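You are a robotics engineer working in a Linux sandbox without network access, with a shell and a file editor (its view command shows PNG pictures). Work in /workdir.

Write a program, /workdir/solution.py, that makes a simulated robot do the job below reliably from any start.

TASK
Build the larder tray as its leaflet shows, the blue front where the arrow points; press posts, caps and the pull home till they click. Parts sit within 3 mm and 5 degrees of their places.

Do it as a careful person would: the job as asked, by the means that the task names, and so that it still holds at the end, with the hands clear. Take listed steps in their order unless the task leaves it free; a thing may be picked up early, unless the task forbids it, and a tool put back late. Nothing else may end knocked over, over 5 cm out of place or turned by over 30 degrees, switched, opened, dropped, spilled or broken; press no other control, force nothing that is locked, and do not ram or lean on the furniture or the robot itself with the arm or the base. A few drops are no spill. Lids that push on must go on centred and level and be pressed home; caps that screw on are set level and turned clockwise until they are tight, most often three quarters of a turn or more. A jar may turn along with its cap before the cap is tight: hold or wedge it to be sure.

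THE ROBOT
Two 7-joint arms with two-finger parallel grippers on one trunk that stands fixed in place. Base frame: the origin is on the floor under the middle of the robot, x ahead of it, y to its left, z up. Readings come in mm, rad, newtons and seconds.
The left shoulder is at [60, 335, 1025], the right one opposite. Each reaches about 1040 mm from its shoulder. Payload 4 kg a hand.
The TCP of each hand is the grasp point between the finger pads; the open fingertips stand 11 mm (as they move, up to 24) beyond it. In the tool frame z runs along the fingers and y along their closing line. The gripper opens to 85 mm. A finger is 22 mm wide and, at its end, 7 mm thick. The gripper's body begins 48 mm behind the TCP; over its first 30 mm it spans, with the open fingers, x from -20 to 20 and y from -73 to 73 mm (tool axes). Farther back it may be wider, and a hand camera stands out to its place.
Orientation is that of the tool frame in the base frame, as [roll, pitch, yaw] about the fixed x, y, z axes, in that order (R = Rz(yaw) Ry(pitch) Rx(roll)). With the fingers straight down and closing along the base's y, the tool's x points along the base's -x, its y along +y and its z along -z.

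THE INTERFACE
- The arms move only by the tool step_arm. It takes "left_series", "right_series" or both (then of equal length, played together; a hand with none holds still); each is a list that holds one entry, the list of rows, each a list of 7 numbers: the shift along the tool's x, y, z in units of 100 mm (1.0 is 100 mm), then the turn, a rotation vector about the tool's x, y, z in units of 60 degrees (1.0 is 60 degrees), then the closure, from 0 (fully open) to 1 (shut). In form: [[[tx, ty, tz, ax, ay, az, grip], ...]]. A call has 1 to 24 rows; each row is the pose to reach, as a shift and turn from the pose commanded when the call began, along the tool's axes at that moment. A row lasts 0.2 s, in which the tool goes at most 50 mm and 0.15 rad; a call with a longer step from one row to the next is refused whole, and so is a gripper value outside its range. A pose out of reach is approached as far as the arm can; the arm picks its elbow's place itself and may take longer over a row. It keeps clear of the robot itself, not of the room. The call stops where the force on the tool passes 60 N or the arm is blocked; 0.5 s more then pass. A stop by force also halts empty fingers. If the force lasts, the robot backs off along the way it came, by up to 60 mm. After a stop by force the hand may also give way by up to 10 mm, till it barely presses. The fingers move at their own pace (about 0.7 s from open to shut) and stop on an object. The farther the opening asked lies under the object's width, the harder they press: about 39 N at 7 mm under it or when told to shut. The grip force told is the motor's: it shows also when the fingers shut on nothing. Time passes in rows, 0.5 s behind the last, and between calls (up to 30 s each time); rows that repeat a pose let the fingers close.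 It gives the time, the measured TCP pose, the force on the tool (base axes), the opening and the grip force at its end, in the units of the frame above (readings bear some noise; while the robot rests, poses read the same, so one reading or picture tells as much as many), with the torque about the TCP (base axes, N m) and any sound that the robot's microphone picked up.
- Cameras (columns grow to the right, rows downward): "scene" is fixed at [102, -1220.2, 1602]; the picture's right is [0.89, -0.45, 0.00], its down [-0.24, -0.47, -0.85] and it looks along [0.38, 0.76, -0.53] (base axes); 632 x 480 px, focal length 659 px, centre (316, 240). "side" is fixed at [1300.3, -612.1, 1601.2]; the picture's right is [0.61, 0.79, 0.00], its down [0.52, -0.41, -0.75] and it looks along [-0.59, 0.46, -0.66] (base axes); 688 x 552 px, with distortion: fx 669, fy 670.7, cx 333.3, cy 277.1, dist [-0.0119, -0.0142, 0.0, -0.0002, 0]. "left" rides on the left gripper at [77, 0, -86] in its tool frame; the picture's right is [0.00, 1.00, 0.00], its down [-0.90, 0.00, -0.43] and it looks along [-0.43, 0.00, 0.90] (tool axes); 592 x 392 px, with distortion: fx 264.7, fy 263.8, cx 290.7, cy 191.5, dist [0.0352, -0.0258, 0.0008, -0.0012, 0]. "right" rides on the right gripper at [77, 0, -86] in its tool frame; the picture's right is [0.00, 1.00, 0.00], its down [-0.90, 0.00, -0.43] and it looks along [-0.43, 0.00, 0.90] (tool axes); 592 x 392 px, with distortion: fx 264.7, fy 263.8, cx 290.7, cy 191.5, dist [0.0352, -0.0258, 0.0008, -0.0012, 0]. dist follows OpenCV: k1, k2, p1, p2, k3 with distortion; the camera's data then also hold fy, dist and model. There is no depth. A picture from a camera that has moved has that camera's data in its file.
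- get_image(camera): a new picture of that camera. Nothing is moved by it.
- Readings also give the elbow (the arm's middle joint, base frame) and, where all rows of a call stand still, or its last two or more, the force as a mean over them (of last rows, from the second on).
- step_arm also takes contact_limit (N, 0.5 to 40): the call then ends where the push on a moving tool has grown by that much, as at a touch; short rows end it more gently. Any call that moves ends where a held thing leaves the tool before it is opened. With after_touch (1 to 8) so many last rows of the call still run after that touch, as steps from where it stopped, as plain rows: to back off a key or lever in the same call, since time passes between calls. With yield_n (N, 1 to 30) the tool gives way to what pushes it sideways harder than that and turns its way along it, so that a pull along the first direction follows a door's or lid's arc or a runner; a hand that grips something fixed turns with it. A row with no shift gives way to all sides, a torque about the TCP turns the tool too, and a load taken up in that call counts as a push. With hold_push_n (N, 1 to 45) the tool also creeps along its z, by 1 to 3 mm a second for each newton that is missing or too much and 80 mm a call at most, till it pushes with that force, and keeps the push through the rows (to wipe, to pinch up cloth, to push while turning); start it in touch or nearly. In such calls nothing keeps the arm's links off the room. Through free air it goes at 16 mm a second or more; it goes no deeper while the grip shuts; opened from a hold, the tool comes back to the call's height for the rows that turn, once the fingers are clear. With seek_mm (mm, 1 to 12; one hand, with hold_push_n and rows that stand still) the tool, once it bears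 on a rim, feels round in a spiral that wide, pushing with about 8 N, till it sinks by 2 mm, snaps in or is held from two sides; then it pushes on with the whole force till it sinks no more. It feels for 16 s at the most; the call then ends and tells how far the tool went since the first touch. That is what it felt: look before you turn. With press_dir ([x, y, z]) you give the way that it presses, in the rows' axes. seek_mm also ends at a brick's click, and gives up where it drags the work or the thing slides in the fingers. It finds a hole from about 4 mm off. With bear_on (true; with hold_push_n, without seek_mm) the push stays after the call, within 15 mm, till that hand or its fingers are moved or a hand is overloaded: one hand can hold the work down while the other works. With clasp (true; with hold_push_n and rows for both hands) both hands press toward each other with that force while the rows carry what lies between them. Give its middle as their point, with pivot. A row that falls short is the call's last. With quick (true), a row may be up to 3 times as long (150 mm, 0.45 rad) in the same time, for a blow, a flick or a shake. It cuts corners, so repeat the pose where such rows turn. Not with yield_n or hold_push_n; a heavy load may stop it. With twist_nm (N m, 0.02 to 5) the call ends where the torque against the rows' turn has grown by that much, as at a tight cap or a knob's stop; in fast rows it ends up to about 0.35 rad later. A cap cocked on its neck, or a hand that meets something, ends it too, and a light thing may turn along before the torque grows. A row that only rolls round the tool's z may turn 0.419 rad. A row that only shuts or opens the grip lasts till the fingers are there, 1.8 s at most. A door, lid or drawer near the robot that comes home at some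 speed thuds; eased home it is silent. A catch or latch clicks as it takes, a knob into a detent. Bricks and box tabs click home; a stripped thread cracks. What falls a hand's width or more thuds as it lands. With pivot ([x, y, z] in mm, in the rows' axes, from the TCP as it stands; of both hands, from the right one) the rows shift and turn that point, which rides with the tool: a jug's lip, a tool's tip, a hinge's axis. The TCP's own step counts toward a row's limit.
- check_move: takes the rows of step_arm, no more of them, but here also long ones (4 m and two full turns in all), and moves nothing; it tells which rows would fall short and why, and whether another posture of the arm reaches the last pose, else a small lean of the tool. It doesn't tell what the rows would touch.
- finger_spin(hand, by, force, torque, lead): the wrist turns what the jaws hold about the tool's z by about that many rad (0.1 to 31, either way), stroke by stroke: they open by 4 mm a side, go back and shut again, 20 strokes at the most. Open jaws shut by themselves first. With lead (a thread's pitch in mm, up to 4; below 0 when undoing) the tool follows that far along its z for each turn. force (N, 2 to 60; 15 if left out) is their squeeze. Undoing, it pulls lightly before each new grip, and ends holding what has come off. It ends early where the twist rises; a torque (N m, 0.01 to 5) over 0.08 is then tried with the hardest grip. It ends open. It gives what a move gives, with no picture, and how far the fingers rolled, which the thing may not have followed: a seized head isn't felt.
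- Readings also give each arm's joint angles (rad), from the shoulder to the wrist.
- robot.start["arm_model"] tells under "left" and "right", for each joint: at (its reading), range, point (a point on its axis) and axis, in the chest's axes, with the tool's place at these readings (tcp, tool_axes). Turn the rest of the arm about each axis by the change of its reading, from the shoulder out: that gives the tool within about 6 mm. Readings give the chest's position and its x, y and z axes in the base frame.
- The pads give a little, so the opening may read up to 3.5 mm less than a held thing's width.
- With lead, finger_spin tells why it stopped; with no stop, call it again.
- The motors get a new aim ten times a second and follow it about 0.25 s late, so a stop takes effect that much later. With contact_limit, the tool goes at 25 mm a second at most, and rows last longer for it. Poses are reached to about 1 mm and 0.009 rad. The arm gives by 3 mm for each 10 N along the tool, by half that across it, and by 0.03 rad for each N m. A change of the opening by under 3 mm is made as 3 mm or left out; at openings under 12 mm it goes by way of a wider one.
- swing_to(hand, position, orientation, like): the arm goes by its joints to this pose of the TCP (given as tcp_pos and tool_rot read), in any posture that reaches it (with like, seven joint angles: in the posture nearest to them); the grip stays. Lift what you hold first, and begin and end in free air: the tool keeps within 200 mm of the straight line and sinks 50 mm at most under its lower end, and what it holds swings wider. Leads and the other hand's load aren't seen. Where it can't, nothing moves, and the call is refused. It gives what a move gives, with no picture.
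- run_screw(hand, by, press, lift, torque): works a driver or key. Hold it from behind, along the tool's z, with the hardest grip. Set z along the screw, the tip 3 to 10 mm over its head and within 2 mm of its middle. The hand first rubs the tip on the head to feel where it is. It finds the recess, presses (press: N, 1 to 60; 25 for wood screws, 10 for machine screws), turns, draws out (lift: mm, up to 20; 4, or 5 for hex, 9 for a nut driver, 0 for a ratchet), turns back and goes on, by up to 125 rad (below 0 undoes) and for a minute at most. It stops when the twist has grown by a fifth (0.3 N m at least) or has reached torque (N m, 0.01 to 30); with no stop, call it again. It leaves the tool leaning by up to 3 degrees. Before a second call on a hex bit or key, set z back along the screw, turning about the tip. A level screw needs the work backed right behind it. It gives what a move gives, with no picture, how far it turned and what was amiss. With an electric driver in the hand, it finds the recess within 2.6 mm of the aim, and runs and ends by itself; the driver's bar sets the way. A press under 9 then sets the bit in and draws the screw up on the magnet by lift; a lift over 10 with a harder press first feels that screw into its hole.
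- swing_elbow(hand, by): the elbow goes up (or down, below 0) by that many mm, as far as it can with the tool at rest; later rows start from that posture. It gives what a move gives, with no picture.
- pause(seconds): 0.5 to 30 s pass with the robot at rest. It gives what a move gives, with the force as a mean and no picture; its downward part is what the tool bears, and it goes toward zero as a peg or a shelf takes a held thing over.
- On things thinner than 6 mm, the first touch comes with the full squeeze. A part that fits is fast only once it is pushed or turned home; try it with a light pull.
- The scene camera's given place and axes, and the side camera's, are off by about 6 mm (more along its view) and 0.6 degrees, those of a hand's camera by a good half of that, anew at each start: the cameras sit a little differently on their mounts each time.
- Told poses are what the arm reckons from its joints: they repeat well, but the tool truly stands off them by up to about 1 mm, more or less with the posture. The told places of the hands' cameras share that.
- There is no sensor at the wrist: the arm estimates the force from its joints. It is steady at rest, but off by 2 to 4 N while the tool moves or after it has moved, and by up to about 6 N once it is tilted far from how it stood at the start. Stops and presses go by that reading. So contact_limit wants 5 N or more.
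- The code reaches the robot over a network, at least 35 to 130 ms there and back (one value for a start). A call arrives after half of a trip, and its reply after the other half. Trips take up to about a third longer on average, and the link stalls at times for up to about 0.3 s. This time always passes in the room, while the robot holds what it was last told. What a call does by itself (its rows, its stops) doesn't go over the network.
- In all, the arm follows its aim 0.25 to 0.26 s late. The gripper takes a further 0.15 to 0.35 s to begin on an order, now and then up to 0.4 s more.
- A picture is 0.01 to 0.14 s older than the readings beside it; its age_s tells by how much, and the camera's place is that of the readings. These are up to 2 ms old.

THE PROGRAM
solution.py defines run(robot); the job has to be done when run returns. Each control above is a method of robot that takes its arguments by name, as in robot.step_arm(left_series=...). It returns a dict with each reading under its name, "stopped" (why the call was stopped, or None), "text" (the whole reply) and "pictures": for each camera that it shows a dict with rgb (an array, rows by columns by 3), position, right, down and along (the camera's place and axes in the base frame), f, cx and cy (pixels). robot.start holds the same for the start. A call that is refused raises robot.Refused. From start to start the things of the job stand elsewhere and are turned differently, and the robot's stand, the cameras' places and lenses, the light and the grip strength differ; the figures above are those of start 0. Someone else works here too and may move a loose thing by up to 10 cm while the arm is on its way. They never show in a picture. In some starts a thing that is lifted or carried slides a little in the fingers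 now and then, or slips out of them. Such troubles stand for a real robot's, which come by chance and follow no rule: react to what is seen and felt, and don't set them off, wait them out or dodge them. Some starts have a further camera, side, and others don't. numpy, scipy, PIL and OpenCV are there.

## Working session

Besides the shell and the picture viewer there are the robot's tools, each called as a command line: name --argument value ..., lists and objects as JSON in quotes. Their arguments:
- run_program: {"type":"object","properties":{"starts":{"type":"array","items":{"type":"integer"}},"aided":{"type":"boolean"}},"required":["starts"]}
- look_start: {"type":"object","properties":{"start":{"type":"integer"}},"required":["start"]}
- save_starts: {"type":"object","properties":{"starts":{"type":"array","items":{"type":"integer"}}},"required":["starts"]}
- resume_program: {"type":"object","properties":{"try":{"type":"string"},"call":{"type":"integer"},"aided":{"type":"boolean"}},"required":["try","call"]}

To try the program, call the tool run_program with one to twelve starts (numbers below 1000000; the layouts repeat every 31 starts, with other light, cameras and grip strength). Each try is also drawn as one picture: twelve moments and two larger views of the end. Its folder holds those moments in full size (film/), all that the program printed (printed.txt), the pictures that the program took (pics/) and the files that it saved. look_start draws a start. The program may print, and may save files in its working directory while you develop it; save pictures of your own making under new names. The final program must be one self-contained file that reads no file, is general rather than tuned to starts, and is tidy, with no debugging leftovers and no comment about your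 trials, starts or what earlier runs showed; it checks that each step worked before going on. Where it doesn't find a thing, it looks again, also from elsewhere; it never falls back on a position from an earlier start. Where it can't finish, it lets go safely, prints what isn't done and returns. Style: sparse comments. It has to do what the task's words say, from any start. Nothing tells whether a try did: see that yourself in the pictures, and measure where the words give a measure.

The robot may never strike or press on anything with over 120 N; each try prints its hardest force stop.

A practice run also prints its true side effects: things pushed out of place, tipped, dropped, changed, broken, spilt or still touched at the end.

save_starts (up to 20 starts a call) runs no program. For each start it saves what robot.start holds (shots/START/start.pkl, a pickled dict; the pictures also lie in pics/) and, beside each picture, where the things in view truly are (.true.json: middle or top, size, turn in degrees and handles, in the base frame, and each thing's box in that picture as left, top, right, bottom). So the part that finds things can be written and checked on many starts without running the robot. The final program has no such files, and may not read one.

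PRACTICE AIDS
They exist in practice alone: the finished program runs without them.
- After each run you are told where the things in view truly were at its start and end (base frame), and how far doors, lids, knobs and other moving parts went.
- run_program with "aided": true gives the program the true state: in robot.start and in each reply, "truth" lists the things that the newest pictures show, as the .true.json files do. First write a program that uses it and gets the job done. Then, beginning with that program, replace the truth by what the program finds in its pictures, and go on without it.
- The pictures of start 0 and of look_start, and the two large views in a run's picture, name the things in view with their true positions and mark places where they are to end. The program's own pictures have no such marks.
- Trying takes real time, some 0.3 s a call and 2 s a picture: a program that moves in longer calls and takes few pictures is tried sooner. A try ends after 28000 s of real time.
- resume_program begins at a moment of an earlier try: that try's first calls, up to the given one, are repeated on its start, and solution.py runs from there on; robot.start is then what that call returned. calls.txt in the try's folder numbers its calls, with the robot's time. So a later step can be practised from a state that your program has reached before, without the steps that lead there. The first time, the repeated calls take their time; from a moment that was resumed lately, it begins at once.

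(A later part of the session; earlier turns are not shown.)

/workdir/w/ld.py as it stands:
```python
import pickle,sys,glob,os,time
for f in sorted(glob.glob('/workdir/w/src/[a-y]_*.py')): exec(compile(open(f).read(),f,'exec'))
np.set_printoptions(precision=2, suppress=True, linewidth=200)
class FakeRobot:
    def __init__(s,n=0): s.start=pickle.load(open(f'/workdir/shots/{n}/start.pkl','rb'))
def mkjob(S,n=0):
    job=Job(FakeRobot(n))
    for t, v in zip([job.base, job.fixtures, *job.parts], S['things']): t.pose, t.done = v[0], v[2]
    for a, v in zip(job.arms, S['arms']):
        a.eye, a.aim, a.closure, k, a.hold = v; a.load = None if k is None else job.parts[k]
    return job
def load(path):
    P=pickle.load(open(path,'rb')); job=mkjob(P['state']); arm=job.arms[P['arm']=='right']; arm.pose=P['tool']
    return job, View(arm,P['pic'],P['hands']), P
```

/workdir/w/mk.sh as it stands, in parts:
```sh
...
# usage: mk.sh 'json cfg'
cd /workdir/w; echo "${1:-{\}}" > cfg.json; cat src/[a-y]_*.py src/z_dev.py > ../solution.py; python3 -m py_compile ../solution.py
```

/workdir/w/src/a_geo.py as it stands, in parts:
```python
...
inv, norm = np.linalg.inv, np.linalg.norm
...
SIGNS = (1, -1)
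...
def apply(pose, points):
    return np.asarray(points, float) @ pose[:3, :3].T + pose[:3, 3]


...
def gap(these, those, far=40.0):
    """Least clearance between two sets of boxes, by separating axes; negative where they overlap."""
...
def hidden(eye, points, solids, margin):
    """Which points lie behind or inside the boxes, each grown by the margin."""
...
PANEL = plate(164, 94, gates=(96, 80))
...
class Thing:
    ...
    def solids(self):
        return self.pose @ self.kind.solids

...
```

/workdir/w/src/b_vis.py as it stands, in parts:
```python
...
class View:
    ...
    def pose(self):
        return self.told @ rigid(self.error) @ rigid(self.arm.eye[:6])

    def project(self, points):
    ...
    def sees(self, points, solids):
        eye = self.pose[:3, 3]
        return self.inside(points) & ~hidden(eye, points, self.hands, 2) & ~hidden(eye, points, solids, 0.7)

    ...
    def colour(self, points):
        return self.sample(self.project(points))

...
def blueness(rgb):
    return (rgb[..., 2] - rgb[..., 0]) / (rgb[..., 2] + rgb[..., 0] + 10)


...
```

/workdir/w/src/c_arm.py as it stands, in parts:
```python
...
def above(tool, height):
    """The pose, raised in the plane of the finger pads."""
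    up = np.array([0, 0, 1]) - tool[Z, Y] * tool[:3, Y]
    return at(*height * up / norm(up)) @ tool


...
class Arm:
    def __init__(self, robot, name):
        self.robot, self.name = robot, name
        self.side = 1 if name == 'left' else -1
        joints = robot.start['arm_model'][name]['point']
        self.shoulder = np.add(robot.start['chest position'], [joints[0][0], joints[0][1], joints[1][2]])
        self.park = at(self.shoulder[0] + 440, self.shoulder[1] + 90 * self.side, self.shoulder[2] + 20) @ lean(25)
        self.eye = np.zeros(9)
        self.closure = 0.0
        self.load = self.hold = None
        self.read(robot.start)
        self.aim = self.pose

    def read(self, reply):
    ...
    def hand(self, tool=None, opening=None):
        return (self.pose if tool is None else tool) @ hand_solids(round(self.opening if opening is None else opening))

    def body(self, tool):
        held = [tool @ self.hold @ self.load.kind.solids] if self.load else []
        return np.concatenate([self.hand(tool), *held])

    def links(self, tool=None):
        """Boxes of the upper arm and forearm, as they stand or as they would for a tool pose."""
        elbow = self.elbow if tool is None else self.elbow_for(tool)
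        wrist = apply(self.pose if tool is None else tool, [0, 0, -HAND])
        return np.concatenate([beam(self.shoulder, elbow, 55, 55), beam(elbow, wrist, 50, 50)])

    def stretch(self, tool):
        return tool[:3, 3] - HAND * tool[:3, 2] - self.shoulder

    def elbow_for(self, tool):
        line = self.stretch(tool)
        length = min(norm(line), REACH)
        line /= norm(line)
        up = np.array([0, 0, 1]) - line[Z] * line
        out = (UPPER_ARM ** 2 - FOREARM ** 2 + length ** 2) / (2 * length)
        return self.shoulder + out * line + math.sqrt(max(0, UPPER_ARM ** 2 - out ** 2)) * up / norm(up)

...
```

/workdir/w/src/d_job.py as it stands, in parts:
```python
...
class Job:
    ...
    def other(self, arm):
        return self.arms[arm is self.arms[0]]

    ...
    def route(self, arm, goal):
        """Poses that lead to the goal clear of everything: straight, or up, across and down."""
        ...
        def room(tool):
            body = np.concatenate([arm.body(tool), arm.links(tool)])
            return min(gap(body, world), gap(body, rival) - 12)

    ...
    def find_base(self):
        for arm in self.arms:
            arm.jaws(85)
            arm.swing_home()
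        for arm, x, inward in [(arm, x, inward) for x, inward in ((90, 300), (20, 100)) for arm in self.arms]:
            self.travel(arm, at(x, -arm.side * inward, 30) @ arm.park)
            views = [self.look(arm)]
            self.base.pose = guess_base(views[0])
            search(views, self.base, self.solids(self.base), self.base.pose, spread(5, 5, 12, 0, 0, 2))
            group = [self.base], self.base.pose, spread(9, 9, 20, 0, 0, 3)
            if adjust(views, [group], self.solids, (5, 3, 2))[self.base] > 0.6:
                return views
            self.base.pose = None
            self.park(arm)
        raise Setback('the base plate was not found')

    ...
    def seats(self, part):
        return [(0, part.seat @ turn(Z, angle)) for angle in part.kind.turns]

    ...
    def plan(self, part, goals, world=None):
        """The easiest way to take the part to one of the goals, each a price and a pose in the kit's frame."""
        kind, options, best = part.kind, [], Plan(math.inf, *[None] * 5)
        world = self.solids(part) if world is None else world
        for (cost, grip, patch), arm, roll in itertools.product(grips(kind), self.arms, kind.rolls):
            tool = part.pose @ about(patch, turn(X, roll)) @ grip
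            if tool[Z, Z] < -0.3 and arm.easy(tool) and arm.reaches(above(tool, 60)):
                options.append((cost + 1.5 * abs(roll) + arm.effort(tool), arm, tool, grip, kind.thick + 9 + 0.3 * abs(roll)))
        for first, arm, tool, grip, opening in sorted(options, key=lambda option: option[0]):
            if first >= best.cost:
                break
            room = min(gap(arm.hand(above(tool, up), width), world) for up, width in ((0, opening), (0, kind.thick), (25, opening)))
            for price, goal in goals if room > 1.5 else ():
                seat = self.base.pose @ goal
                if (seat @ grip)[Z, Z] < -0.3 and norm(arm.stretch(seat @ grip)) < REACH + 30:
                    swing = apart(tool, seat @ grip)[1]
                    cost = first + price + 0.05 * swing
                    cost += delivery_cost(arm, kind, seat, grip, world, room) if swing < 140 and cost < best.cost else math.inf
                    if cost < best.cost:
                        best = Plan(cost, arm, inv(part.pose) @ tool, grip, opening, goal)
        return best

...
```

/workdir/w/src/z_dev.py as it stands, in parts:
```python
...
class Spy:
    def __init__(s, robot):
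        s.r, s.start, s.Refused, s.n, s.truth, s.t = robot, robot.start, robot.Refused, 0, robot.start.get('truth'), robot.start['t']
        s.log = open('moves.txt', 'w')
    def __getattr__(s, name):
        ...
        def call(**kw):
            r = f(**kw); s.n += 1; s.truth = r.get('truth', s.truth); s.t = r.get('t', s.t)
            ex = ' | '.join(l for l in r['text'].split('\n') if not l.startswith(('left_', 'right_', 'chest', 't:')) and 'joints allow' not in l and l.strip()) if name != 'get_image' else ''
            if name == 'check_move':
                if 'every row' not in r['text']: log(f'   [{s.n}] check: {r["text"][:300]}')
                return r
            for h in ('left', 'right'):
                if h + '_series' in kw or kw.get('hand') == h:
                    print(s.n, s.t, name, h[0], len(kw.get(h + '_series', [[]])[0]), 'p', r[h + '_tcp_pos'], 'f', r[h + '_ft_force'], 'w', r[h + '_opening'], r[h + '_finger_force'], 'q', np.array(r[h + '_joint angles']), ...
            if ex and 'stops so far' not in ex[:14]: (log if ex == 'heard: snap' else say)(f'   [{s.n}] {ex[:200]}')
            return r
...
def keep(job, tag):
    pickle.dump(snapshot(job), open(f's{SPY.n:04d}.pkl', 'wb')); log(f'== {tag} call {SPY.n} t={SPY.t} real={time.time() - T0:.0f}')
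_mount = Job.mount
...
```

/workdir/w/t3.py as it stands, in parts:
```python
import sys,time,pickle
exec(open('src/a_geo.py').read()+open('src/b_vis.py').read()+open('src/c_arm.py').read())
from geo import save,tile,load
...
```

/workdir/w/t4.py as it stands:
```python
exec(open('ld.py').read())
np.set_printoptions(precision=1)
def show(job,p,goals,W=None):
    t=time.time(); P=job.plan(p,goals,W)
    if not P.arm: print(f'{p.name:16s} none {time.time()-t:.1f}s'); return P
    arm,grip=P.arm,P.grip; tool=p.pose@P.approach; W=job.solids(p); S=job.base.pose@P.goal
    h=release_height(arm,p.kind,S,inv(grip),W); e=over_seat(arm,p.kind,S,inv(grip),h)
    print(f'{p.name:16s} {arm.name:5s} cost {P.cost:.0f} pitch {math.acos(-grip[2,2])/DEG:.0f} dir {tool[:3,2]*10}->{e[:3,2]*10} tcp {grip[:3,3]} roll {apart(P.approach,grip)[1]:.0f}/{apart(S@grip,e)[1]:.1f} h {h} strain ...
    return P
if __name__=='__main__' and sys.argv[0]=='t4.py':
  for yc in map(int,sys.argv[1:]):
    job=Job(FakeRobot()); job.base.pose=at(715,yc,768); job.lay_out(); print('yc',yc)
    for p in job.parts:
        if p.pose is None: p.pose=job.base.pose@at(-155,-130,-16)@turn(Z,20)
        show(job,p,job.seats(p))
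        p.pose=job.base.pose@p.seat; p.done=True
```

```bash
cd /workdir/w; tail -12 ../runs/021_start5/moves.txt | cut -c1-220; cat > t14.py <<'E'
exec(open('t4.py').read())
S=pickle.load(open('../runs/021_start5/s0357.pkl','rb')); job=mkjob(S,5)
L,R=job.arms
for a in job.arms: a.pose=a.aim; a.elbow=a.elbow_for(a.aim); print(a.aim[:3,3],a.elbow)
p=job.parts[7]; P=show(job,p,job.seats(p)); goal=above(p.pose@P.approach,60); print(goal[:3,3])
W=job.solids(); rival=np.concatenate([L.hand(),L.links()])
print(gap(R.body(goal),W),gap(R.links(goal),W),gap(R.body(goal),rival),gap(R.links(goal),rival), job.route(R,goal) is not None)
job.arms=[L]; show(job,p,job.seats(p))
E
python3 t14.py
```

```text
382 502.8 step_arm l 5 p [499.4, 419.8, 1074.7] f [0.5, 0.9, -1.2] w 85.2 0.1 q [-0.98  0.09 -0.75  1.79 -0.06  0.86  0.27] e [  73  362 1444] 
383 504.7 step_arm r 4 p [499.8, -419.5, 1074.5] f [-1.2, 0.6, 0.3] w 14.9 0.0 q [-0.33  0.05 -0.04  1.81 -0.15  0.87  0.36] e [  78 -342 1445] 
385 506.0 step_arm r 3 p [500.5, -419.3, 1045.1] f [-2.2, 1.4, 2.1] w 14.9 0.0 q [-0.33  0.07 -0.04  1.89 -0.16  0.77  0.38] e [  88 -345 1444] 
387 508.4 step_arm l 9 p [652.2, 328.7, 876.5] f [0.2, 0.2, -0.5] w 85.2 0.1 q [-0.29  0.67 -0.46  1.63  0.53  0.59 -0.43] e [ 308  410 1356] 
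390 509.9 step_arm l 4 p [652.6, 249.3, 876.4] f [2.0, 0.5, -0.1] w 85.2 0.2 q [-0.08  0.67 -0.39  1.61  0.55  0.61 -0.59] e [ 319  357 1356] 
393 516.0 step_arm l 9 p [499.4, 419.9, 1044.8] f [1.2, -1.1, -0.1] w 85.2 0.2 q [-0.93  0.12 -0.7   1.87 -0.04  0.76  0.26] e [  82  370 1443] 
394 517.9 step_arm l 4 p [499.5, 420.0, 1074.9] f [0.9, -1.6, -2.0] w 85.2 0.1 q [-0.93  0.09 -0.7   1.79 -0.07  0.86  0.28] e [  73  360 1444] 
395 519.9 step_arm r 4 p [500.3, -419.8, 1074.7] f [-2.2, 2.9, -0.1] w 14.9 0.0 q [-0.33  0.05 -0.04  1.81 -0.15  0.86  0.36] e [  78 -342 1445] 
397 521.1 step_arm r 3 p [500.3, -420.0, 1044.8] f [-2.0, 1.7, 1.7] w 14.9 0.1 q [-0.33  0.07 -0.04  1.89 -0.17  0.77  0.38] e [  88 -345 1444] 
399 523.5 step_arm l 9 p [651.8, 329.5, 876.0] f [0.7, -0.2, 0.0] w 85.2 0.1 q [-0.27  0.67 -0.43  1.64  0.5   0.58 -0.41] e [ 307  404 1357] 
402 525.0 step_arm l 4 p [651.8, 249.4, 876.0] f [1.5, 0.3, 1.3] w 85.2 0.1 q [-0.08  0.67 -0.38  1.61  0.54  0.61 -0.59] e [ 318  356 1356] 
405 528.0 step_arm l 9 p [500.2, 420.2, 1045.3] f [1.8, 0.3, -0.6] w 85.2 0.1 q [-0.91  0.12 -0.69  1.86 -0.03  0.76  0.25] e [  83  370 1443] 
[ 500.1  420.2 1045.2] [  89.6  338.7 1444.4]
[ 500.  -419.8 1044.7] [  89.9 -338.5 1444.4]
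side pane 1      right cost 61 pitch 50 dir [ 7.7  0.2 -6.4]->[ 0.5  7.7 -6.4] tcp [-18.5   0.   56.1] roll 1/4.7 h 54 strain [-32.  56.  30.] [-39.  84.  48.] room 7.5 40.0 goal [90.  0.  0.] [0. 0. 1.] 3.1s
[676.8 287.6 870.8]
40.0 40.0 16.495127926687005 40.0 False
side pane 1      left  cost 94 pitch 50 dir [ 7.7 -0.  -6.4]->[ 0.8 -7.7 -6.4] tcp [-39.6   0.   67.1] roll 0/7.2 h 63 strain [37. 37.  6.] [-38.  75.  42.] room 13.9 40.0 goal [90.  0.  0.] [0. 0. 1.] 1.3s
```

```bash
cd /workdir/w; python3 - <<'E'
s=open('src/c_arm.py').read()
s=s.replace("self.shoulder[0] + 440, self.shoulder[1] + 90 * self.side, self.shoulder[2] + 20)","self.shoulder[0] + 420, self.shoulder[1] + 160 * self.side, self.shoulder[2] + 20)")
s=s.replace("""    def stretch(self, tool):""","""    def whole(self, tool):
        return np.concatenate([self.body(tool), self.links(tool)])

    def stretch(self, tool):""")
open('src/c_arm.py','w').write(s)
s=open('src/d_job.py').read()
s=s.replace("""            body = np.concatenate([arm.body(tool), arm.links(tool)])
""","""            body = arm.whole(tool)
""")
s=s.replace("""            for price, goal in goals if room > 1.5 else ():
""","""            if room < 1.5 or gap(arm.whole(above(tool, 60)), self.other(arm).whole(self.other(arm).park)) < 35:
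                continue
            for price, goal in goals:
""")
s=s.replace("for x, inward in ((90, 300), (20, 100))","for x, inward in ((110, 370), (40, 170))")
open('src/d_job.py','w').write(s)
s=open('src/z_dev.py').read()
s=s.replace("r = f(**kw); s.n += 1;","t0 = time.time(); r = f(**kw); s.busy += time.time() - t0; s.n += 1;")
s=s.replace("        s.log = open('moves.txt', 'w')","        s.log = open('moves.txt', 'w'); s.busy = 0")
s=s.replace("real={time.time() - T0:.0f}')","real={time.time() - T0:.0f} robot={SPY.busy:.0f}')")
open('src/z_dev.py','w').write(s)
E
sed -i 's/^job.arms=\[L\].*//' t14.py; sed -i 's/a.pose=a.aim;/a.pose=a.aim=a.park;/' t14.py; python3 t14.py; python3 t4.py -130 -80 -30 20 70 | grep 'yc\|pane 1\|rail 1\|none' | cut -c1-200; ./mk.sh '{"state":"/workdir/runs/021_start5/s0353.pkl"}'
```

```text
[ 480.1  490.1 1044.7] [  94.5  349.1 1443.7]
[ 480.1 -489.9 1044.7] [  94.5 -348.9 1443.7]
side pane 1      right cost 61 pitch 50 dir [ 7.7  0.2 -6.4]->[ 0.5  7.7 -6.4] tcp [-18.5   0.   56.1] roll 1/4.7 h 54 strain [-32.  56.  30.] [-39.  84.  48.] room 7.5 40.0 goal [90.  0.  0.] [0. 0. 1.] 3.5s
[676.8 287.6 870.8]
40.0 40.0 40.0 40.0 True
yc -130
side pane 1      right cost 53 pitch 40 dir [ 6.4 -0.  -7.7]->[ 0.6  6.4 -7.6] tcp [-6.5  0.  57.8] roll 0/4.8 h 54 strain [-41.  56.  31.] [-49.  85.  55.] room 10.5 40.0 goal [90.  0.  0.] [0. 0. 1.
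rail 1           right cost 28 pitch 30 dir [ 5.  -0.  -8.7]->[ 0.8  5.  -8.6] tcp [-7.1  0.  19.7] roll 0/5.5 h 0 strain [-37.  44.  33.] [-59.  83.  61.] room 5.2 14.8 goal [90.  0. 80.] [0. 0. 1.] 
yc -80
side pane 1      right cost 60 pitch 50 dir [ 7.7  0.2 -6.4]->[ 0.5  7.7 -6.4] tcp [-18.5   0.   56.1] roll 2/4.5 h 54 strain [-32.  56.  30.] [-39.  84.  47.] room 7.5 40.0 goal [90.  0.  0.] [0. 0. 
rail 1           right cost 29 pitch 40 dir [ 6.4 -0.  -7.7]->[ 0.7  6.4 -7.6] tcp [-8.7  0.  18.8] roll 0/5.2 h 0 strain [-28.  43.  34.] [-49.  81.  53.] room 5.2 14.8 goal [90.  0. 80.] [0. 0. 1.] 
yc -30
side pane 1      left  cost 72 pitch 50 dir [ 7.7 -0.  -6.4]->[ 0.8 -7.7 -6.4] tcp [-6.5  0.  56.1] roll 0/6.7 h 63 strain [34. 34.  1.] [-38.  76.  43.] room 6.5 40.0 goal [90.  0.  0.] [0. 0. 1.] 4.
rail 1           right cost 32 pitch 45 dir [ 7.1 -0.  -7.1]->[ 0.7  7.1 -7. ] tcp [-8.9  0.  18.1] roll 0/5.8 h 0 strain [-29.  49.  33.] [-44.  78.  48.] room 5.1 14.7 goal [90.  0. 80.] [0. 0. 1.] 
yc 20
side pane 1      left  cost 63 pitch 40 dir [ 6.4 -0.  -7.7]->[ 0.8 -6.4 -7.6] tcp [-6.5  0.  57.8] roll 0/6.2 h 60 strain [12. 13.  7.] [-49.  79.  49.] room 10.5 40.0 goal [90.  0.  0.] [0. 0. 1.] 6
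rail 1           left  cost 38 pitch 45 dir [ 7.1 -0.  -7.1]->[ 0.7 -7.1 -7. ] tcp [-8.9  0.  18.1] roll 0/6.0 h 0 strain [28. 28.  6.] [-43.  78.  48.] room 5.1 14.7 goal [90.  0. 80.] [0. 0. 1.] 0.8
yc 70
side pane 1      left  cost 58 pitch 45 dir [ 7.1 -0.  -7.1]->[ 0.6 -7.1 -7. ] tcp [-6.6  0.  57.1] roll 0/4.8 h 54 strain [20. 23. 13.] [-44.  82.  49.] room 8.7 40.0 goal [90.  0.  0.] [0. 0. 1.] 8.
rail 1           left  cost 33 pitch 35 dir [ 5.7 -0.  -8.2]->[ 0.9 -5.7 -8.1] tcp [-7.7  0.  19.4] roll 0/6.0 h 0 strain [7. 7. 1.] [-54.  80.  55.] room 5.2 14.7 goal [90.  0. 80.] [0. 0. 1.] 0.6s
```

resume_program --try "021_start5" --call 353 --aided true

```text
start 5: the program ran to its end; ended at 1162 s after 517 calls; force stops 0; side effects: none; picture: runs/022_start5/film.png
truly, at the start (base frame, mm): side pane middle [695.0, 340.0, 785.0], turned 0.0 degrees; gallery rail middle [695.0, 185.0, 770.0], turned 0.0 degrees; side pane middle [695.0, 290.0, 785.0], turned 0.0 degrees; gallery rail middle [695.0, 137.0, 770.0], turned 0.0 degrees; front panel middle [763.0, -498.0, 803.0], turned -90.0 degrees; back panel middle [763.0, -446.0, 803.0], turned -90.0 degrees; long divider middle [695.0, 238.0, 781.0], turned 0.0 degrees; cross divider middle [763.0, -394.0, 781.0], turned -90.0 degrees; cross divider middle [763.0, -342.0, 781.0], turned -90.0 degrees; corner post middle [625.0, -321.0, 811.0], turned -90.0 degrees; post cap middle [564.0, -159.0, 758.0], turned -92.0 degrees; corner post middle [625.0, -377.0, 811.0], turned -90.0 degrees; post cap middle [502.0, -497.0, 746.0], turned 2.0 degrees; corner post middle [625.0, -433.0, 811.0], turned -90.0 degrees; post cap middle [570.0, -307.0, 758.0], turned -121.0 degrees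; corner post middle [625.0, -489.0, 811.0], turned -90.0 degrees
truly, at the end (base frame, mm): side pane middle [624.0, -80.0, 797.0], turned -90.0 degrees; gallery rail middle [804.0, -80.0, 854.0], turned 90.0 degrees; side pane middle [804.0, -79.0, 797.0], turned 90.0 degrees; gallery rail middle [625.0, -81.0, 854.0], turned -90.0 degrees; front panel middle [716.0, -229.0, 815.0], turned -90.0 degrees; back panel middle [715.0, 70.0, 815.0], turned -90.0 degrees; long divider middle [715.0, -80.0, 788.0], turned -90.0 degrees; cross divider middle [715.0, -30.0, 788.0], turned -90.0 degrees; cross divider middle [715.0, -130.0, 788.0], turned -90.0 degrees; corner post middle [804.0, 70.0, 814.0], turned 0.0 degrees; post cap middle [804.0, 70.0, 870.0], turned -90.0 degrees; corner post middle [805.0, -230.0, 814.0], turned 0.0 degrees; post cap middle [625.0, -230.0, 870.0], turned 91.0 degrees; corner post middle [624.0, 70.0, 814.0], turned -90.0 degrees; post cap middle [805.0, -230.0, 870.0], turned -90.0 degrees; corner post middle [625.0, -230.0, 814.0], turned -90.0 degrees
  fit[481] t=641 front panel q=0.59/0.67 moved[-0.36  0.03  0.61 -0.23  0.14  0.01] seat[-0.27  0.16  0.61 -0.23  0.14  0.01] true[1.16 1.21 0.72] yaw -90.0 tilt 0
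Setback: cap 1 does not sit right
  at call 566
  fit[662] t=887 cap 3 q=0.86/0.87 moved[-1.01 -0.07  0.36  0.29  3.75 -0.02]  
  fit[674] t=908 cap 3 q=0.88/0.80 moved[ 0.5   0.25 -2.29 -0.09 -4.47 -0.06] seat[ 1.25  0.32 19.59  0.1  -4.18 -0.28] 
  fit[793] t=1068 pull q=0.79/0.59 moved[-0.47 -0.41  2.22 -0.02  3.4   0.19] seat[ 0.62  0.68 25.92 -0.05  3.32  0.51] 
  fit[809] t=1082 pull q=0.91/0.79 moved[ 0.   -0.39  1.54 -2.61  1.91  0.  ] seat[ 0.03 -0.34  1.54 -2.61  1.91  0.05] 
Setback: pull does not sit right
  at call 809
The tray is built.
end 870 1104
```

```bash
cd /workdir/w; grep -v '^  File\|^    \|^Traceback\|^$' ../runs/022_start5/log.txt | cut -c1-200 | sed 's/  */ /g' | sed -n '/== front panel/,$p'; ls ../runs/021_start5/p00[34]*; ls ../runs/022_start5/film
```

```text
== front panel call 450 t=600.4 real=229 robot=214
 plan front panel: right cost 0 pitch 20 dir [ 0.34 -0. -0.94] tcp [-3.72 0. 94.73] roll 0 strain [-42. 42. 9.] goal [ 0. 150. 0.] (0.1s)
 fit[456] t=608 front panel q=0.76/0.84 moved[-0.89 0.56 0.03 -0. 0. 0.02] true[2.12 0.29 1.29] yaw -90.0 tilt 0
 fit[467] t=625 front panel q=0.87/0.96 moved[ 1.37 -1.5 0.48 -0.63 -0.1 0.23] seat[ 2.25 -0.34 111.5 -0.72 -0.21 0.19] true[-0.2 1.05 1.83] yaw -90.0 tilt 0
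 fit[472] t=630 front panel q=0.87/0.92 moved[-0.36 0.73 -0.18 0.52 -0.18 0.11] seat[ 0.54 0.87 90.7 0.46 -0.28 0.22] true[0.7 1.92 1.63] yaw -90.0 tilt 1
 fit[476] t=633 front panel q=0.85/0.89 moved[ 0.36 0.21 0.28 -0.27 -0.02 0.01] seat[-0.04 -0.7 74.42 -0.36 0.39 0.19] true[0.62 0.84 1.9 ] yaw -90.0 tilt 1
 fit[481] t=641 front panel q=0.59/0.67 moved[-0.36 0.03 0.61 -0.23 0.14 0.01] seat[-0.27 0.16 0.61 -0.23 0.14 0.01] true[1.16 1.21 0.72] yaw -90.0 tilt 0
== rail 1 call 481 t=641.1 real=300 robot=281
 plan rail 1: right cost 29 pitch 40 dir [ 0.64 -0. -0.77] tcp [-8.68 0. 18.84] roll 0 strain [-28. 43. 34.] goal [90. 0. 80.] (0.8s)
 fit[487] t=649 rail 1 q=0.94/0.88 moved[ 0.09 -0.14 -0.08 0. 0. 0. ] true[-0.21 0.85 1.41] yaw 0.0 tilt 0
 fit[498] t=667 rail 1 q=0.84/0.80 moved[-0.48 -0.48 -0.62 0. -0.17 -0.25] seat[-1.6 -1.15 29.38 -5.58 -0.06 -0.11] true[-0.08 -0.06 1.97] yaw 90.0 tilt 6
 fit[503] t=672 rail 1 q=0.85/0.76 moved[ 0.83 0.03 0.22 -0.03 0.32 -0.15] seat[ 0.96 -0.72 11.44 -5.68 0.05 0.06] true[ 0.3 -0.67 1.92] yaw 90.0 tilt 6
 fit[508] t=677 rail 1 q=0.89/0.76 moved[-0.19 -0.88 -0.26 -2.96 0.1 -0.09] seat[-0.08 -0.98 -0.26 -2.96 0.1 -0.05] true[-0.14 -0.53 1.59] yaw 90.0 tilt 0
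== rail 2 call 508 t=677.4 real=360 robot=338
 plan rail 2: left cost 22 pitch 20 dir [ 0.34 -0.13 -0.93] tcp [-5.38 0. 22.78] roll 8 strain [-24. 24. 18.] goal [-90. 0. 80.] (0.3s)
 fit[514] t=687 rail 2 q=0.86/0.85 moved[-0.07 0.15 -0.22 0. 0. 0.03] true[0.05 0.55 1.54] yaw 0.0 tilt 0
 fit[526] t=707 rail 2 q=0.82/0.90 moved[-0.94 0.45 0.39 0.57 -0.11 -0.32] seat[-1.07 -0.21 30.83 0.53 0.01 -0.32] true[-0.09 0.49 1.5 ] yaw -90.0 tilt 1
 fit[531] t=712 rail 2 q=0.91/0.90 moved[ 0.71 -0.18 0.41 0.06 0.03 -0.06] seat[ 0.91 0.07 11.43 0.06 0.1 0.14] true[-0.39 0.48 0.89] yaw -90.0 tilt 0
 fit[536] t=717 rail 2 q=0.94/0.93 moved[ 0.66 0.8 0.12 2.48 -0.03 0.13] seat[ 0.52 0.76 0.12 2.48 -0.03 0.1 ] true[-0.86 0.22 1.21] yaw -90.0 tilt 0
== cap 1 call 536 t=717.3 real=420 robot=394
 plan cap 1: none
 plan cap 2: none
 plan cap 3: left cost 8 pitch 20 dir [ 0.33 -0.02 -0.94] tcp [-4.98 0. 28.29] roll 0 strain [-42. 46. 41.] goal [ 90. 150. 96.] (0.2s)
 plan cap 4: left cost 9 pitch 20 dir [ 0.28 -0.17 -0.94] tcp [ 4.98 -0. 28.29] roll 0 strain [-61. 62. 17.] goal [ 90. 150. 96.] (0.2s)
 plan cap 1: left cost 8 pitch 20 dir [ 0.33 -0.02 -0.94] tcp [-4.98 0. 28.29] roll 0 strain [-42. 46. 41.] goal [ 90. 150. 96.] (0.2s)
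 fit[542] t=728 cap 1 q=0.88/0.81 moved[ 1.09 -0.92 -0.06 0.03 -0.02 -0. ] true[0.08 1.26 1.19] yaw -92.0 tilt 0
 fit[553] t=744 cap 1 q=0.87/0.85 moved[ 0.02 -0.14 0.69 0.03 -1.1 0.04] seat[-1.44 0.45 21.95 -0.05 -1.32 0.29] true[-0.37 0.75 1.38] yaw -90.0 tilt 1
 fit[556] t=745 cap 1 q=0.88/0.91 moved[ 0.14 0.07 -0.39 0.13 0.06 0.07] seat[ 0.05 0.44 20.76 0.25 -0.06 0.33] true[0.04 0.73 1.56] yaw -90.0 tilt 1
 fit[561] t=750 cap 1 q=0.83/0.90 moved[ 0.08 0. 0.3 -0.06 -1.07 -0.03] seat[ 0.27 -0.04 2.07 -0.25 -1.13 -0.28] true[0.27 1.04 1.26] yaw -90.0 tilt 0
 fit[566] t=755 cap 1 q=0.87/0.93 moved[ 0.21 -0.19 1.9 0.24 -0.99 0.24] seat[-0.15 -0.08 1.9 0.24 -0.99 0.31] true[0.32 0.24 0.43] yaw -90.0 tilt 0
== setback call 566 t=754.6 real=479 robot=450
 at call 566
<run_path>.Setback: cap 1 does not sit right
 fit[579] t=769 cap 1 q=0.85/0.94 moved[ 0.35 0.05 -0.51 -0.06 -0.28 -0.28] seat[ 0.3 -0.11 1.4 0.18 -1.26 0.02] true[-0.01 0.18 0.93] yaw -90.0 tilt 0
== cap 1 call 579 t=769.0 real=491 robot=461
 [585] heard: snap
== cap 2 call 586 t=779.0 real=509 robot=479
 cap[591-600] spot [-210. -414. -12.] q [0.85] [-213.97 -415.51 -21.74] up [-0.02 0. -1. ] true[ 0.52 -1.12 1.06] yaw 2.0 tilt 180
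 cap[600-609] spot [-202. -156. -12.] q [0.81] [-200.65 -159.06 -14.76] up [-1. -0.02 0.01] 
 cap[609-618] spot [-146. -224. -12.] q [0.88] [-146.04 -226.43 -9.44] up [-0.03 -0. 1. ] true[ 0.79 -0.27 0.77] yaw -121.0 tilt 0
 plan cap 2: none
 plan cap 3: none
 plan cap 4: right cost 9 pitch 20 dir [ 0.31 -0.18 -0.93] tcp [ 4.98 -0. 28.29] roll 0 strain [-11. 17. 40.] goal [ 90. -150. 96.] (0.2s)
 plan cap 2: right cost 9 pitch 20 dir [ 0.31 -0.18 -0.93] tcp [ 4.98 -0. 28.29] roll 0 strain [-11. 17. 40.] goal [ 90. -150. 96.] (0.2s)
 fit[625] t=832 cap 2 q=0.88/0.70 moved[-0.42 0.01 0.08 -0.01 -0.02 -0.01] true[ 0.44 -0.04 0.68] yaw -121.0 tilt 0
 fit[637] t=850 cap 2 q=0.89/0.97 moved[-0.61 0.06 0.84 0.08 -0.5 -0.06] seat[-0.23 0.18 21.06 -0. -0.67 -0.18] true[0.93 0.23 1.26] yaw -90.0 tilt 2
 fit[642] t=854 cap 2 q=0.85/0.96 moved[-0.43 -0.21 -0.68 0.04 0.86 -0. ] seat[-0.65 -0.04 1.33 0.1 0.65 -0.13] true[0.82 1.05 1. ] yaw -90.0 tilt 1
 fit[647] t=859 cap 2 q=0.88/0.97 moved[-0.54 0. 1.35 0.13 0.67 -0.11] seat[ 0.14 0.21 1.35 0.13 0.67 -0.24] true[0.93 0.08 0.98] yaw -90.0 tilt 0
 [653] heard: snap
== cap 3 call 654 t=868.5 real=647 robot=605
 plan cap 3: left cost 44 pitch 20 dir [ 0.93 0.02 -0.35] tcp [ 8.98 0. 28.29] roll 0 strain [-2. 66. 53.] goal [-90. 150. 96.] (0.2s)
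 plan cap 4: none
 plan cap 3: left cost 44 pitch 20 dir [ 0.93 0.02 -0.35] tcp [ 8.98 0. 28.29] roll 0 strain [-2. 66. 53.] goal [-90. 150. 96.] (0.2s)
 fit[662] t=887 cap 3 q=0.86/0.87 moved[-1.01 -0.07 0.36 0.29 3.75 -0.02] 
 fit[674] t=908 cap 3 q=0.88/0.80 moved[ 0.5 0.25 -2.29 -0.09 -4.47 -0.06] seat[ 1.25 0.32 19.59 0.1 -4.18 -0.28] 
 fit[677] t=910 cap 3 q=0.84/0.84 moved[ 0.41 0.23 -0.06 -0.27 -0.32 -0.04] seat[ 1.17 0.33 20.89 -0.34 -0.61 -0.19] 
 fit[682] t=915 cap 3 q=0.85/0.90 moved[ 0.27 -0.44 0.11 -0.13 -0.25 -0.15] seat[ 0.03 -0.2 1.73 -0.31 -0.17 -0.32] 
 fit[687] t=919 cap 3 q=0.81/0.74 moved[ 0.13 0.07 1.44 -0.08 -0.79 0.06] seat[ 0.25 0.08 1.44 -0.08 -0.79 0.11] 
 [694] heard: snap
== cap 4 call 695 t=930.5 real=747 robot=701
 plan cap 4: none
 plan cap 4: right cost 95 pitch 140 dir [ 0.63 0.02 -0.78] tcp [ -0. 11.83 -15.43] roll 0 strain [31. 40. 38.] goal [-150. -366. -2.9] (0.9s)
 fit[704] t=949 cap 4 q=0.86/0.38 moved[-0.99 -0.56 -0.09 -0.03 0. -0.12] true[-0.01 -2.12 0.98] yaw 2.0 tilt 180
 fit[717] t=970 cap 4 q=0.83/0.88 moved[ 0.19 0.72 -0.17 0.88 -0.13 0.02] true[ 1.09 -0.09 0.12] yaw -92.0 tilt 91
 fit[720] t=972 cap 4 q=0.85/0.83 moved[ 0.45 -0.45 -0.37 0.44 0.19 0.22] true[1.25 0.22 0.73] yaw -45.0 tilt 90
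 cap[724-737] spot [-150. -360. -3.] q [0.9] [-149.55 -360.22 -2.67] up [-0. 1. -0.] true[ 0.92 -0.16 0.99] yaw -178.0 tilt 90
 plan cap 4: right cost 43 pitch 50 dir [-0.01 -0.65 -0.76] tcp [-14.08 0. 28.83] roll 0 strain [-34. 57. 91.] goal [ -90. -150. 96.] (0.3s)
 plan cap 4: right cost 43 pitch 50 dir [-0.01 -0.65 -0.76] tcp [-14.08 0. 28.83] roll 0 strain [-34. 57. 91.] goal [ -90. -150. 96.] (0.3s)
 fit[743] t=1003 cap 4 q=0.92/0.00 moved[-0.32 -0.03 -1.03 0.5 -0.08 -0.19] true[0.84 0.86 0.66] yaw -178.0 tilt 90
 fit[754] t=1021 cap 4 q=0.84/0.66 moved[ 0.1 -0.25 -0.61 -0.05 1.34 -0.1 ] seat[-1.07 -0.66 20.15 0.19 1.44 -0.3 ] true[ 0.5 -0.68 1.17] yaw 90.0 tilt 0
 fit[757] t=1022 cap 4 q=0.83/0.69 moved[-0.33 0.02 -0.09 0.05 0.61 0.02] seat[-0.7 -0.7 21.44 -0.06 0.56 0.29] true[ 0.53 -1.03 0.89] yaw 90.0 tilt 2
 fit[762] t=1027 cap 4 q=0.74/0.60 moved[ 0.25 0.19 -0.65 0.14 -0.67 0.04] seat[ 0.35 0.21 1.43 0.26 -1.03 0.1 ] true[ 0.35 -0.58 1.9 ] yaw 90.0 tilt 3
 fit[767] t=1032 cap 4 q=0.79/0.64 moved[ 0.24 -0.46 0.82 0.81 0.31 -0.12] seat[ 0.28 -0.25 0.82 0.81 0.31 -0.18] true[ 0.62 -0.61 1.5 ] yaw 90.0 tilt 0
 [775] heard: snap
== pull call 776 t=1043.2 real=911 robot=855
 plan pull: right cost 14 pitch 30 dir [ 0. 0.5 -0.87] tcp [6.7 0. 9.32] roll 0 strain [-58. 80. 75.] goal [ 0. 159. 94.] (0.1s)
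 fit[782] t=1051 pull q=0.78/0.88 moved[ 1.04 -0.88 -2.08 -0. 0. 0.1 ] 
 fit[793] t=1068 pull q=0.79/0.59 moved[-0.47 -0.41 2.22 -0.02 3.4 0.19] seat[ 0.62 0.68 25.92 -0.05 3.32 0.51] 
 fit[796] t=1070 pull q=0.60/0.51 moved[ 0.58 -0.27 0.41 0.11 1.46 0.1 ] seat[-0.32 -0.41 24.09 0.16 1.23 0.04] 
 fit[799] t=1072 pull q=0.77/0.49 moved[-0.32 0.02 -0.05 0.02 -0.81 -0.04] seat[-0.13 0.73 23.65 0.02 -0.44 0.14] 
 fit[804] t=1077 pull q=0.71/0.59 moved[ 0.17 0.2 -0.11 0. 0.32 -0.1 ] seat[ 0.47 0.42 5.21 0.07 0.4 -0.04] 
 fit[809] t=1082 pull q=0.91/0.79 moved[ 0. -0.39 1.54 -2.61 1.91 0. ] seat[ 0.03 -0.34 1.54 -2.61 1.91 0.05] 
== setback call 809 t=1082.1 real=978 robot=916
 at call 809
<run_path>.Setback: pull does not sit right
 fit[821] t=1097 pull q=0.73/0.87 moved[-0.56 0.01 -1.13 -0.49 1.82 0.16] seat[-0.41 -0.19 0.43 -3.09 3.73 0.13] 
== pull call 821 t=1097.3 real=990 robot=928
 plan pull: right cost 13 pitch 30 dir [ 0.05 0.44 -0.9 ] tcp [6.7 0. 9.32] roll 0 strain [-59. 70. 49.] goal [ 0. 159. 94.] (0.2s)
 fit[828] t=1110 pull q=0.79/0.65 moved[-0.01 0.33 -0.02 -0. 0. 0.08] seat[-0.52 -0.75 0.39 -3.08 3.73 0.15] 
 fit[839] t=1124 pull q=0.84/0.56 moved[ 0.91 -0.81 -0.06 0.02 -1.08 -0.04] seat[ 0.42 -0.41 25. -0.05 -1.5 0.36] 
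 fit[842] t=1126 pull q=0.92/0.46 moved[-0.27 -0.33 -0.08 0.03 0.72 0.01] seat[-0.42 0.11 23.48 0.23 0.82 -0.11] 
 fit[847] t=1130 pull q=0.91/0.64 moved[ 0.15 -0. 0.17 -0.02 -0.22 0.02] seat[ 0.37 -0.46 4.57 -0.24 -0.2 -0.05] 
 fit[852] t=1135 pull q=0.93/0.56 moved[-0.42 0.69 1.36 -0.96 2.46 0.15] seat[-0.22 -0.3 1.36 -0.96 2.46 -0. ] 
 [865] heard: snap
end 870 1104
../runs/021_start5/p0030.pkl
../runs/021_start5/p0033.pkl
../runs/021_start5/p0040.pkl
../runs/021_start5/p0043.pkl
../runs/021_start5/p0046.pkl
../runs/021_start5/p0049.pkl
00_0s.png
01_40s.png
02_88s.png
03_130s.png
04_186s.png
05_289s.png
06_398s.png
07_608s.png
08_712s.png
09_832s.png
10_1025s.png
11_1162s.png
```

View /workdir/runs/022_start5/film.png

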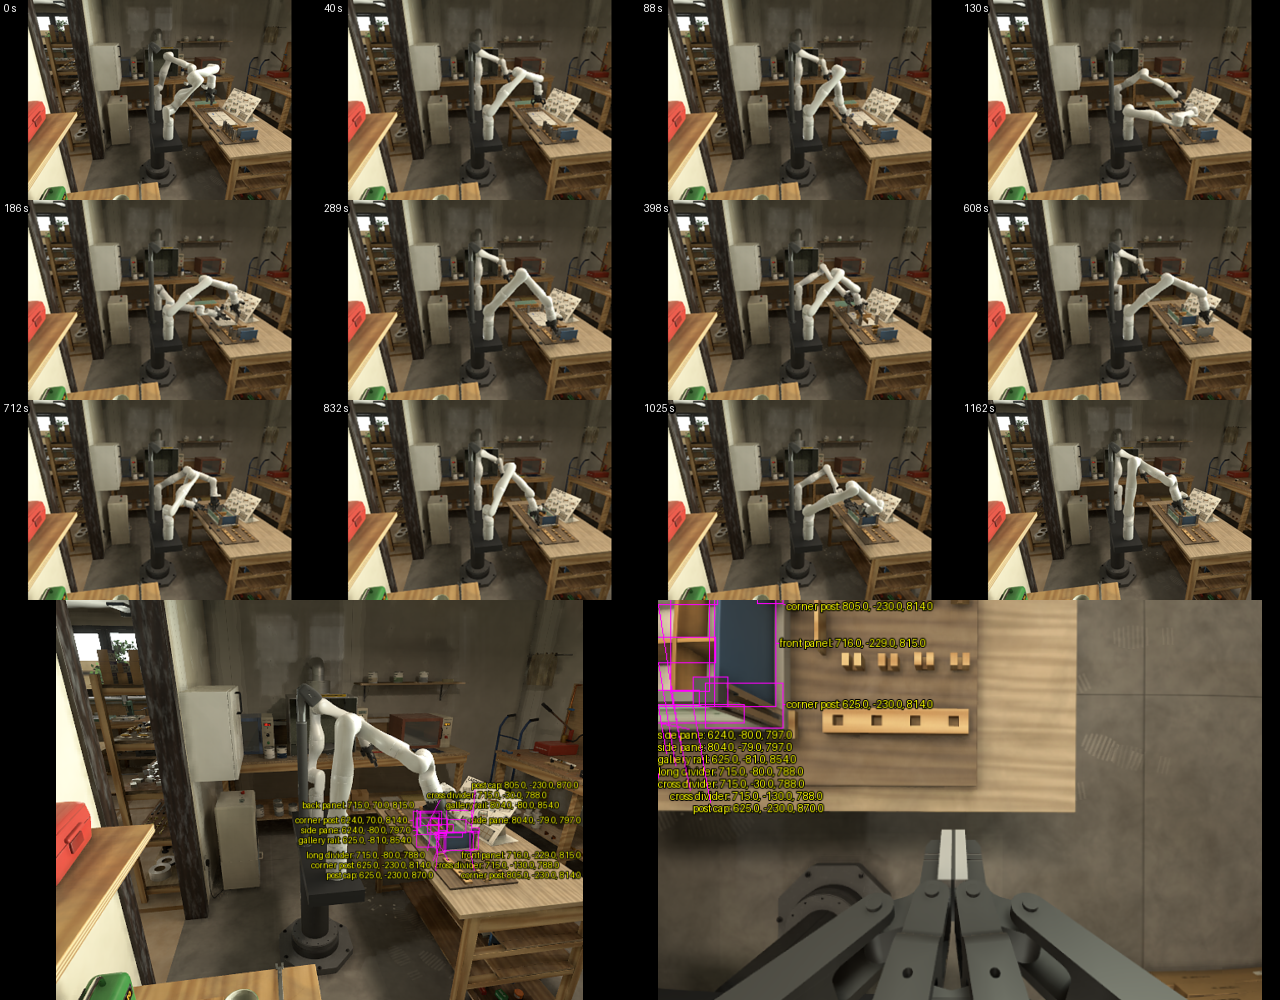

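```bash
cd /workdir/w; tail -4 ../runs/022_start5/moves.txt | cut -c1-140; cat > t15.py <<'E'
exec(open('ld.py').read())
job,view,P=load('../runs/021_start5/p0040.pkl')
back, front = panels = [part for part in job.parts if part.kind is PANEL]
face = [(x, 3 * side, z) for x in range(-70, 71, 10) for side in SIGNS for z in range(14, 95, 10)]
im=cv2.resize(view.image,None,fx=2,fy=2).astype(np.uint8)
for panel in panels:
    points = apply(panel.pose, face)
    shown = view.sees(points, job.solids(panel)) & ~hidden(view.pose[:3, 3], points, panel.solids, -0.5)
    c=view.colour(points[shown]); print(panel.name,apply(inv(job.base.pose),panel.centre),shown.sum(),c.shape,np.median(blueness(c)),np.median(c,0))
    for u in view.project(points[shown]): cv2.circle(im,tuple(int(x) for x in 2*u),1,(255,0,0),-1)
cv2.imwrite('a.png',im[...,::-1])
E
python3 t15.py
```

```text
865 1152.1 step_arm r 4 p [714.1, 75.6, 889.6] f [-0.6, 1.0, 8.3] w 0.0 31.1 q [ 0.3   1.2  -0.29  0.47 -0.22  1.29  1.23] e [ 435 -218 1180
866 1154.1 step_arm r 7 p [713.9, 75.8, 931.0] f [0.6, 1.1, -1.3] w 0.0 32.8 q [ 0.32  1.19 -0.29  0.35 -0.21  1.41  1.19] e [ 431 -212 1184
868 1157.5 step_arm l 14 p [480.1, 490.4, 1046.5] f [1.6, 0.0, -1.0] w 85.2 0.0 q [-0.68  0.1  -0.19  1.86 -0.26  0.81  0.64] e [  87  359 1
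870 1162.0 step_arm r 18 p [480.1, -490.0, 1044.1] f [-0.3, 2.5, -0.3] w 0.0 33.0 q [-0.37  0.09  0.16  1.87 -0.32  0.81  0.7 ] e [  94 -349
back panel [  48. -366.   35.] 146 (146, 3) -0.07149236 [94.19 89.39 81.45]
front panel [  48. -418.   35.] 146 (146, 3) -0.10128879 [86.73 77.6  70.37]
```

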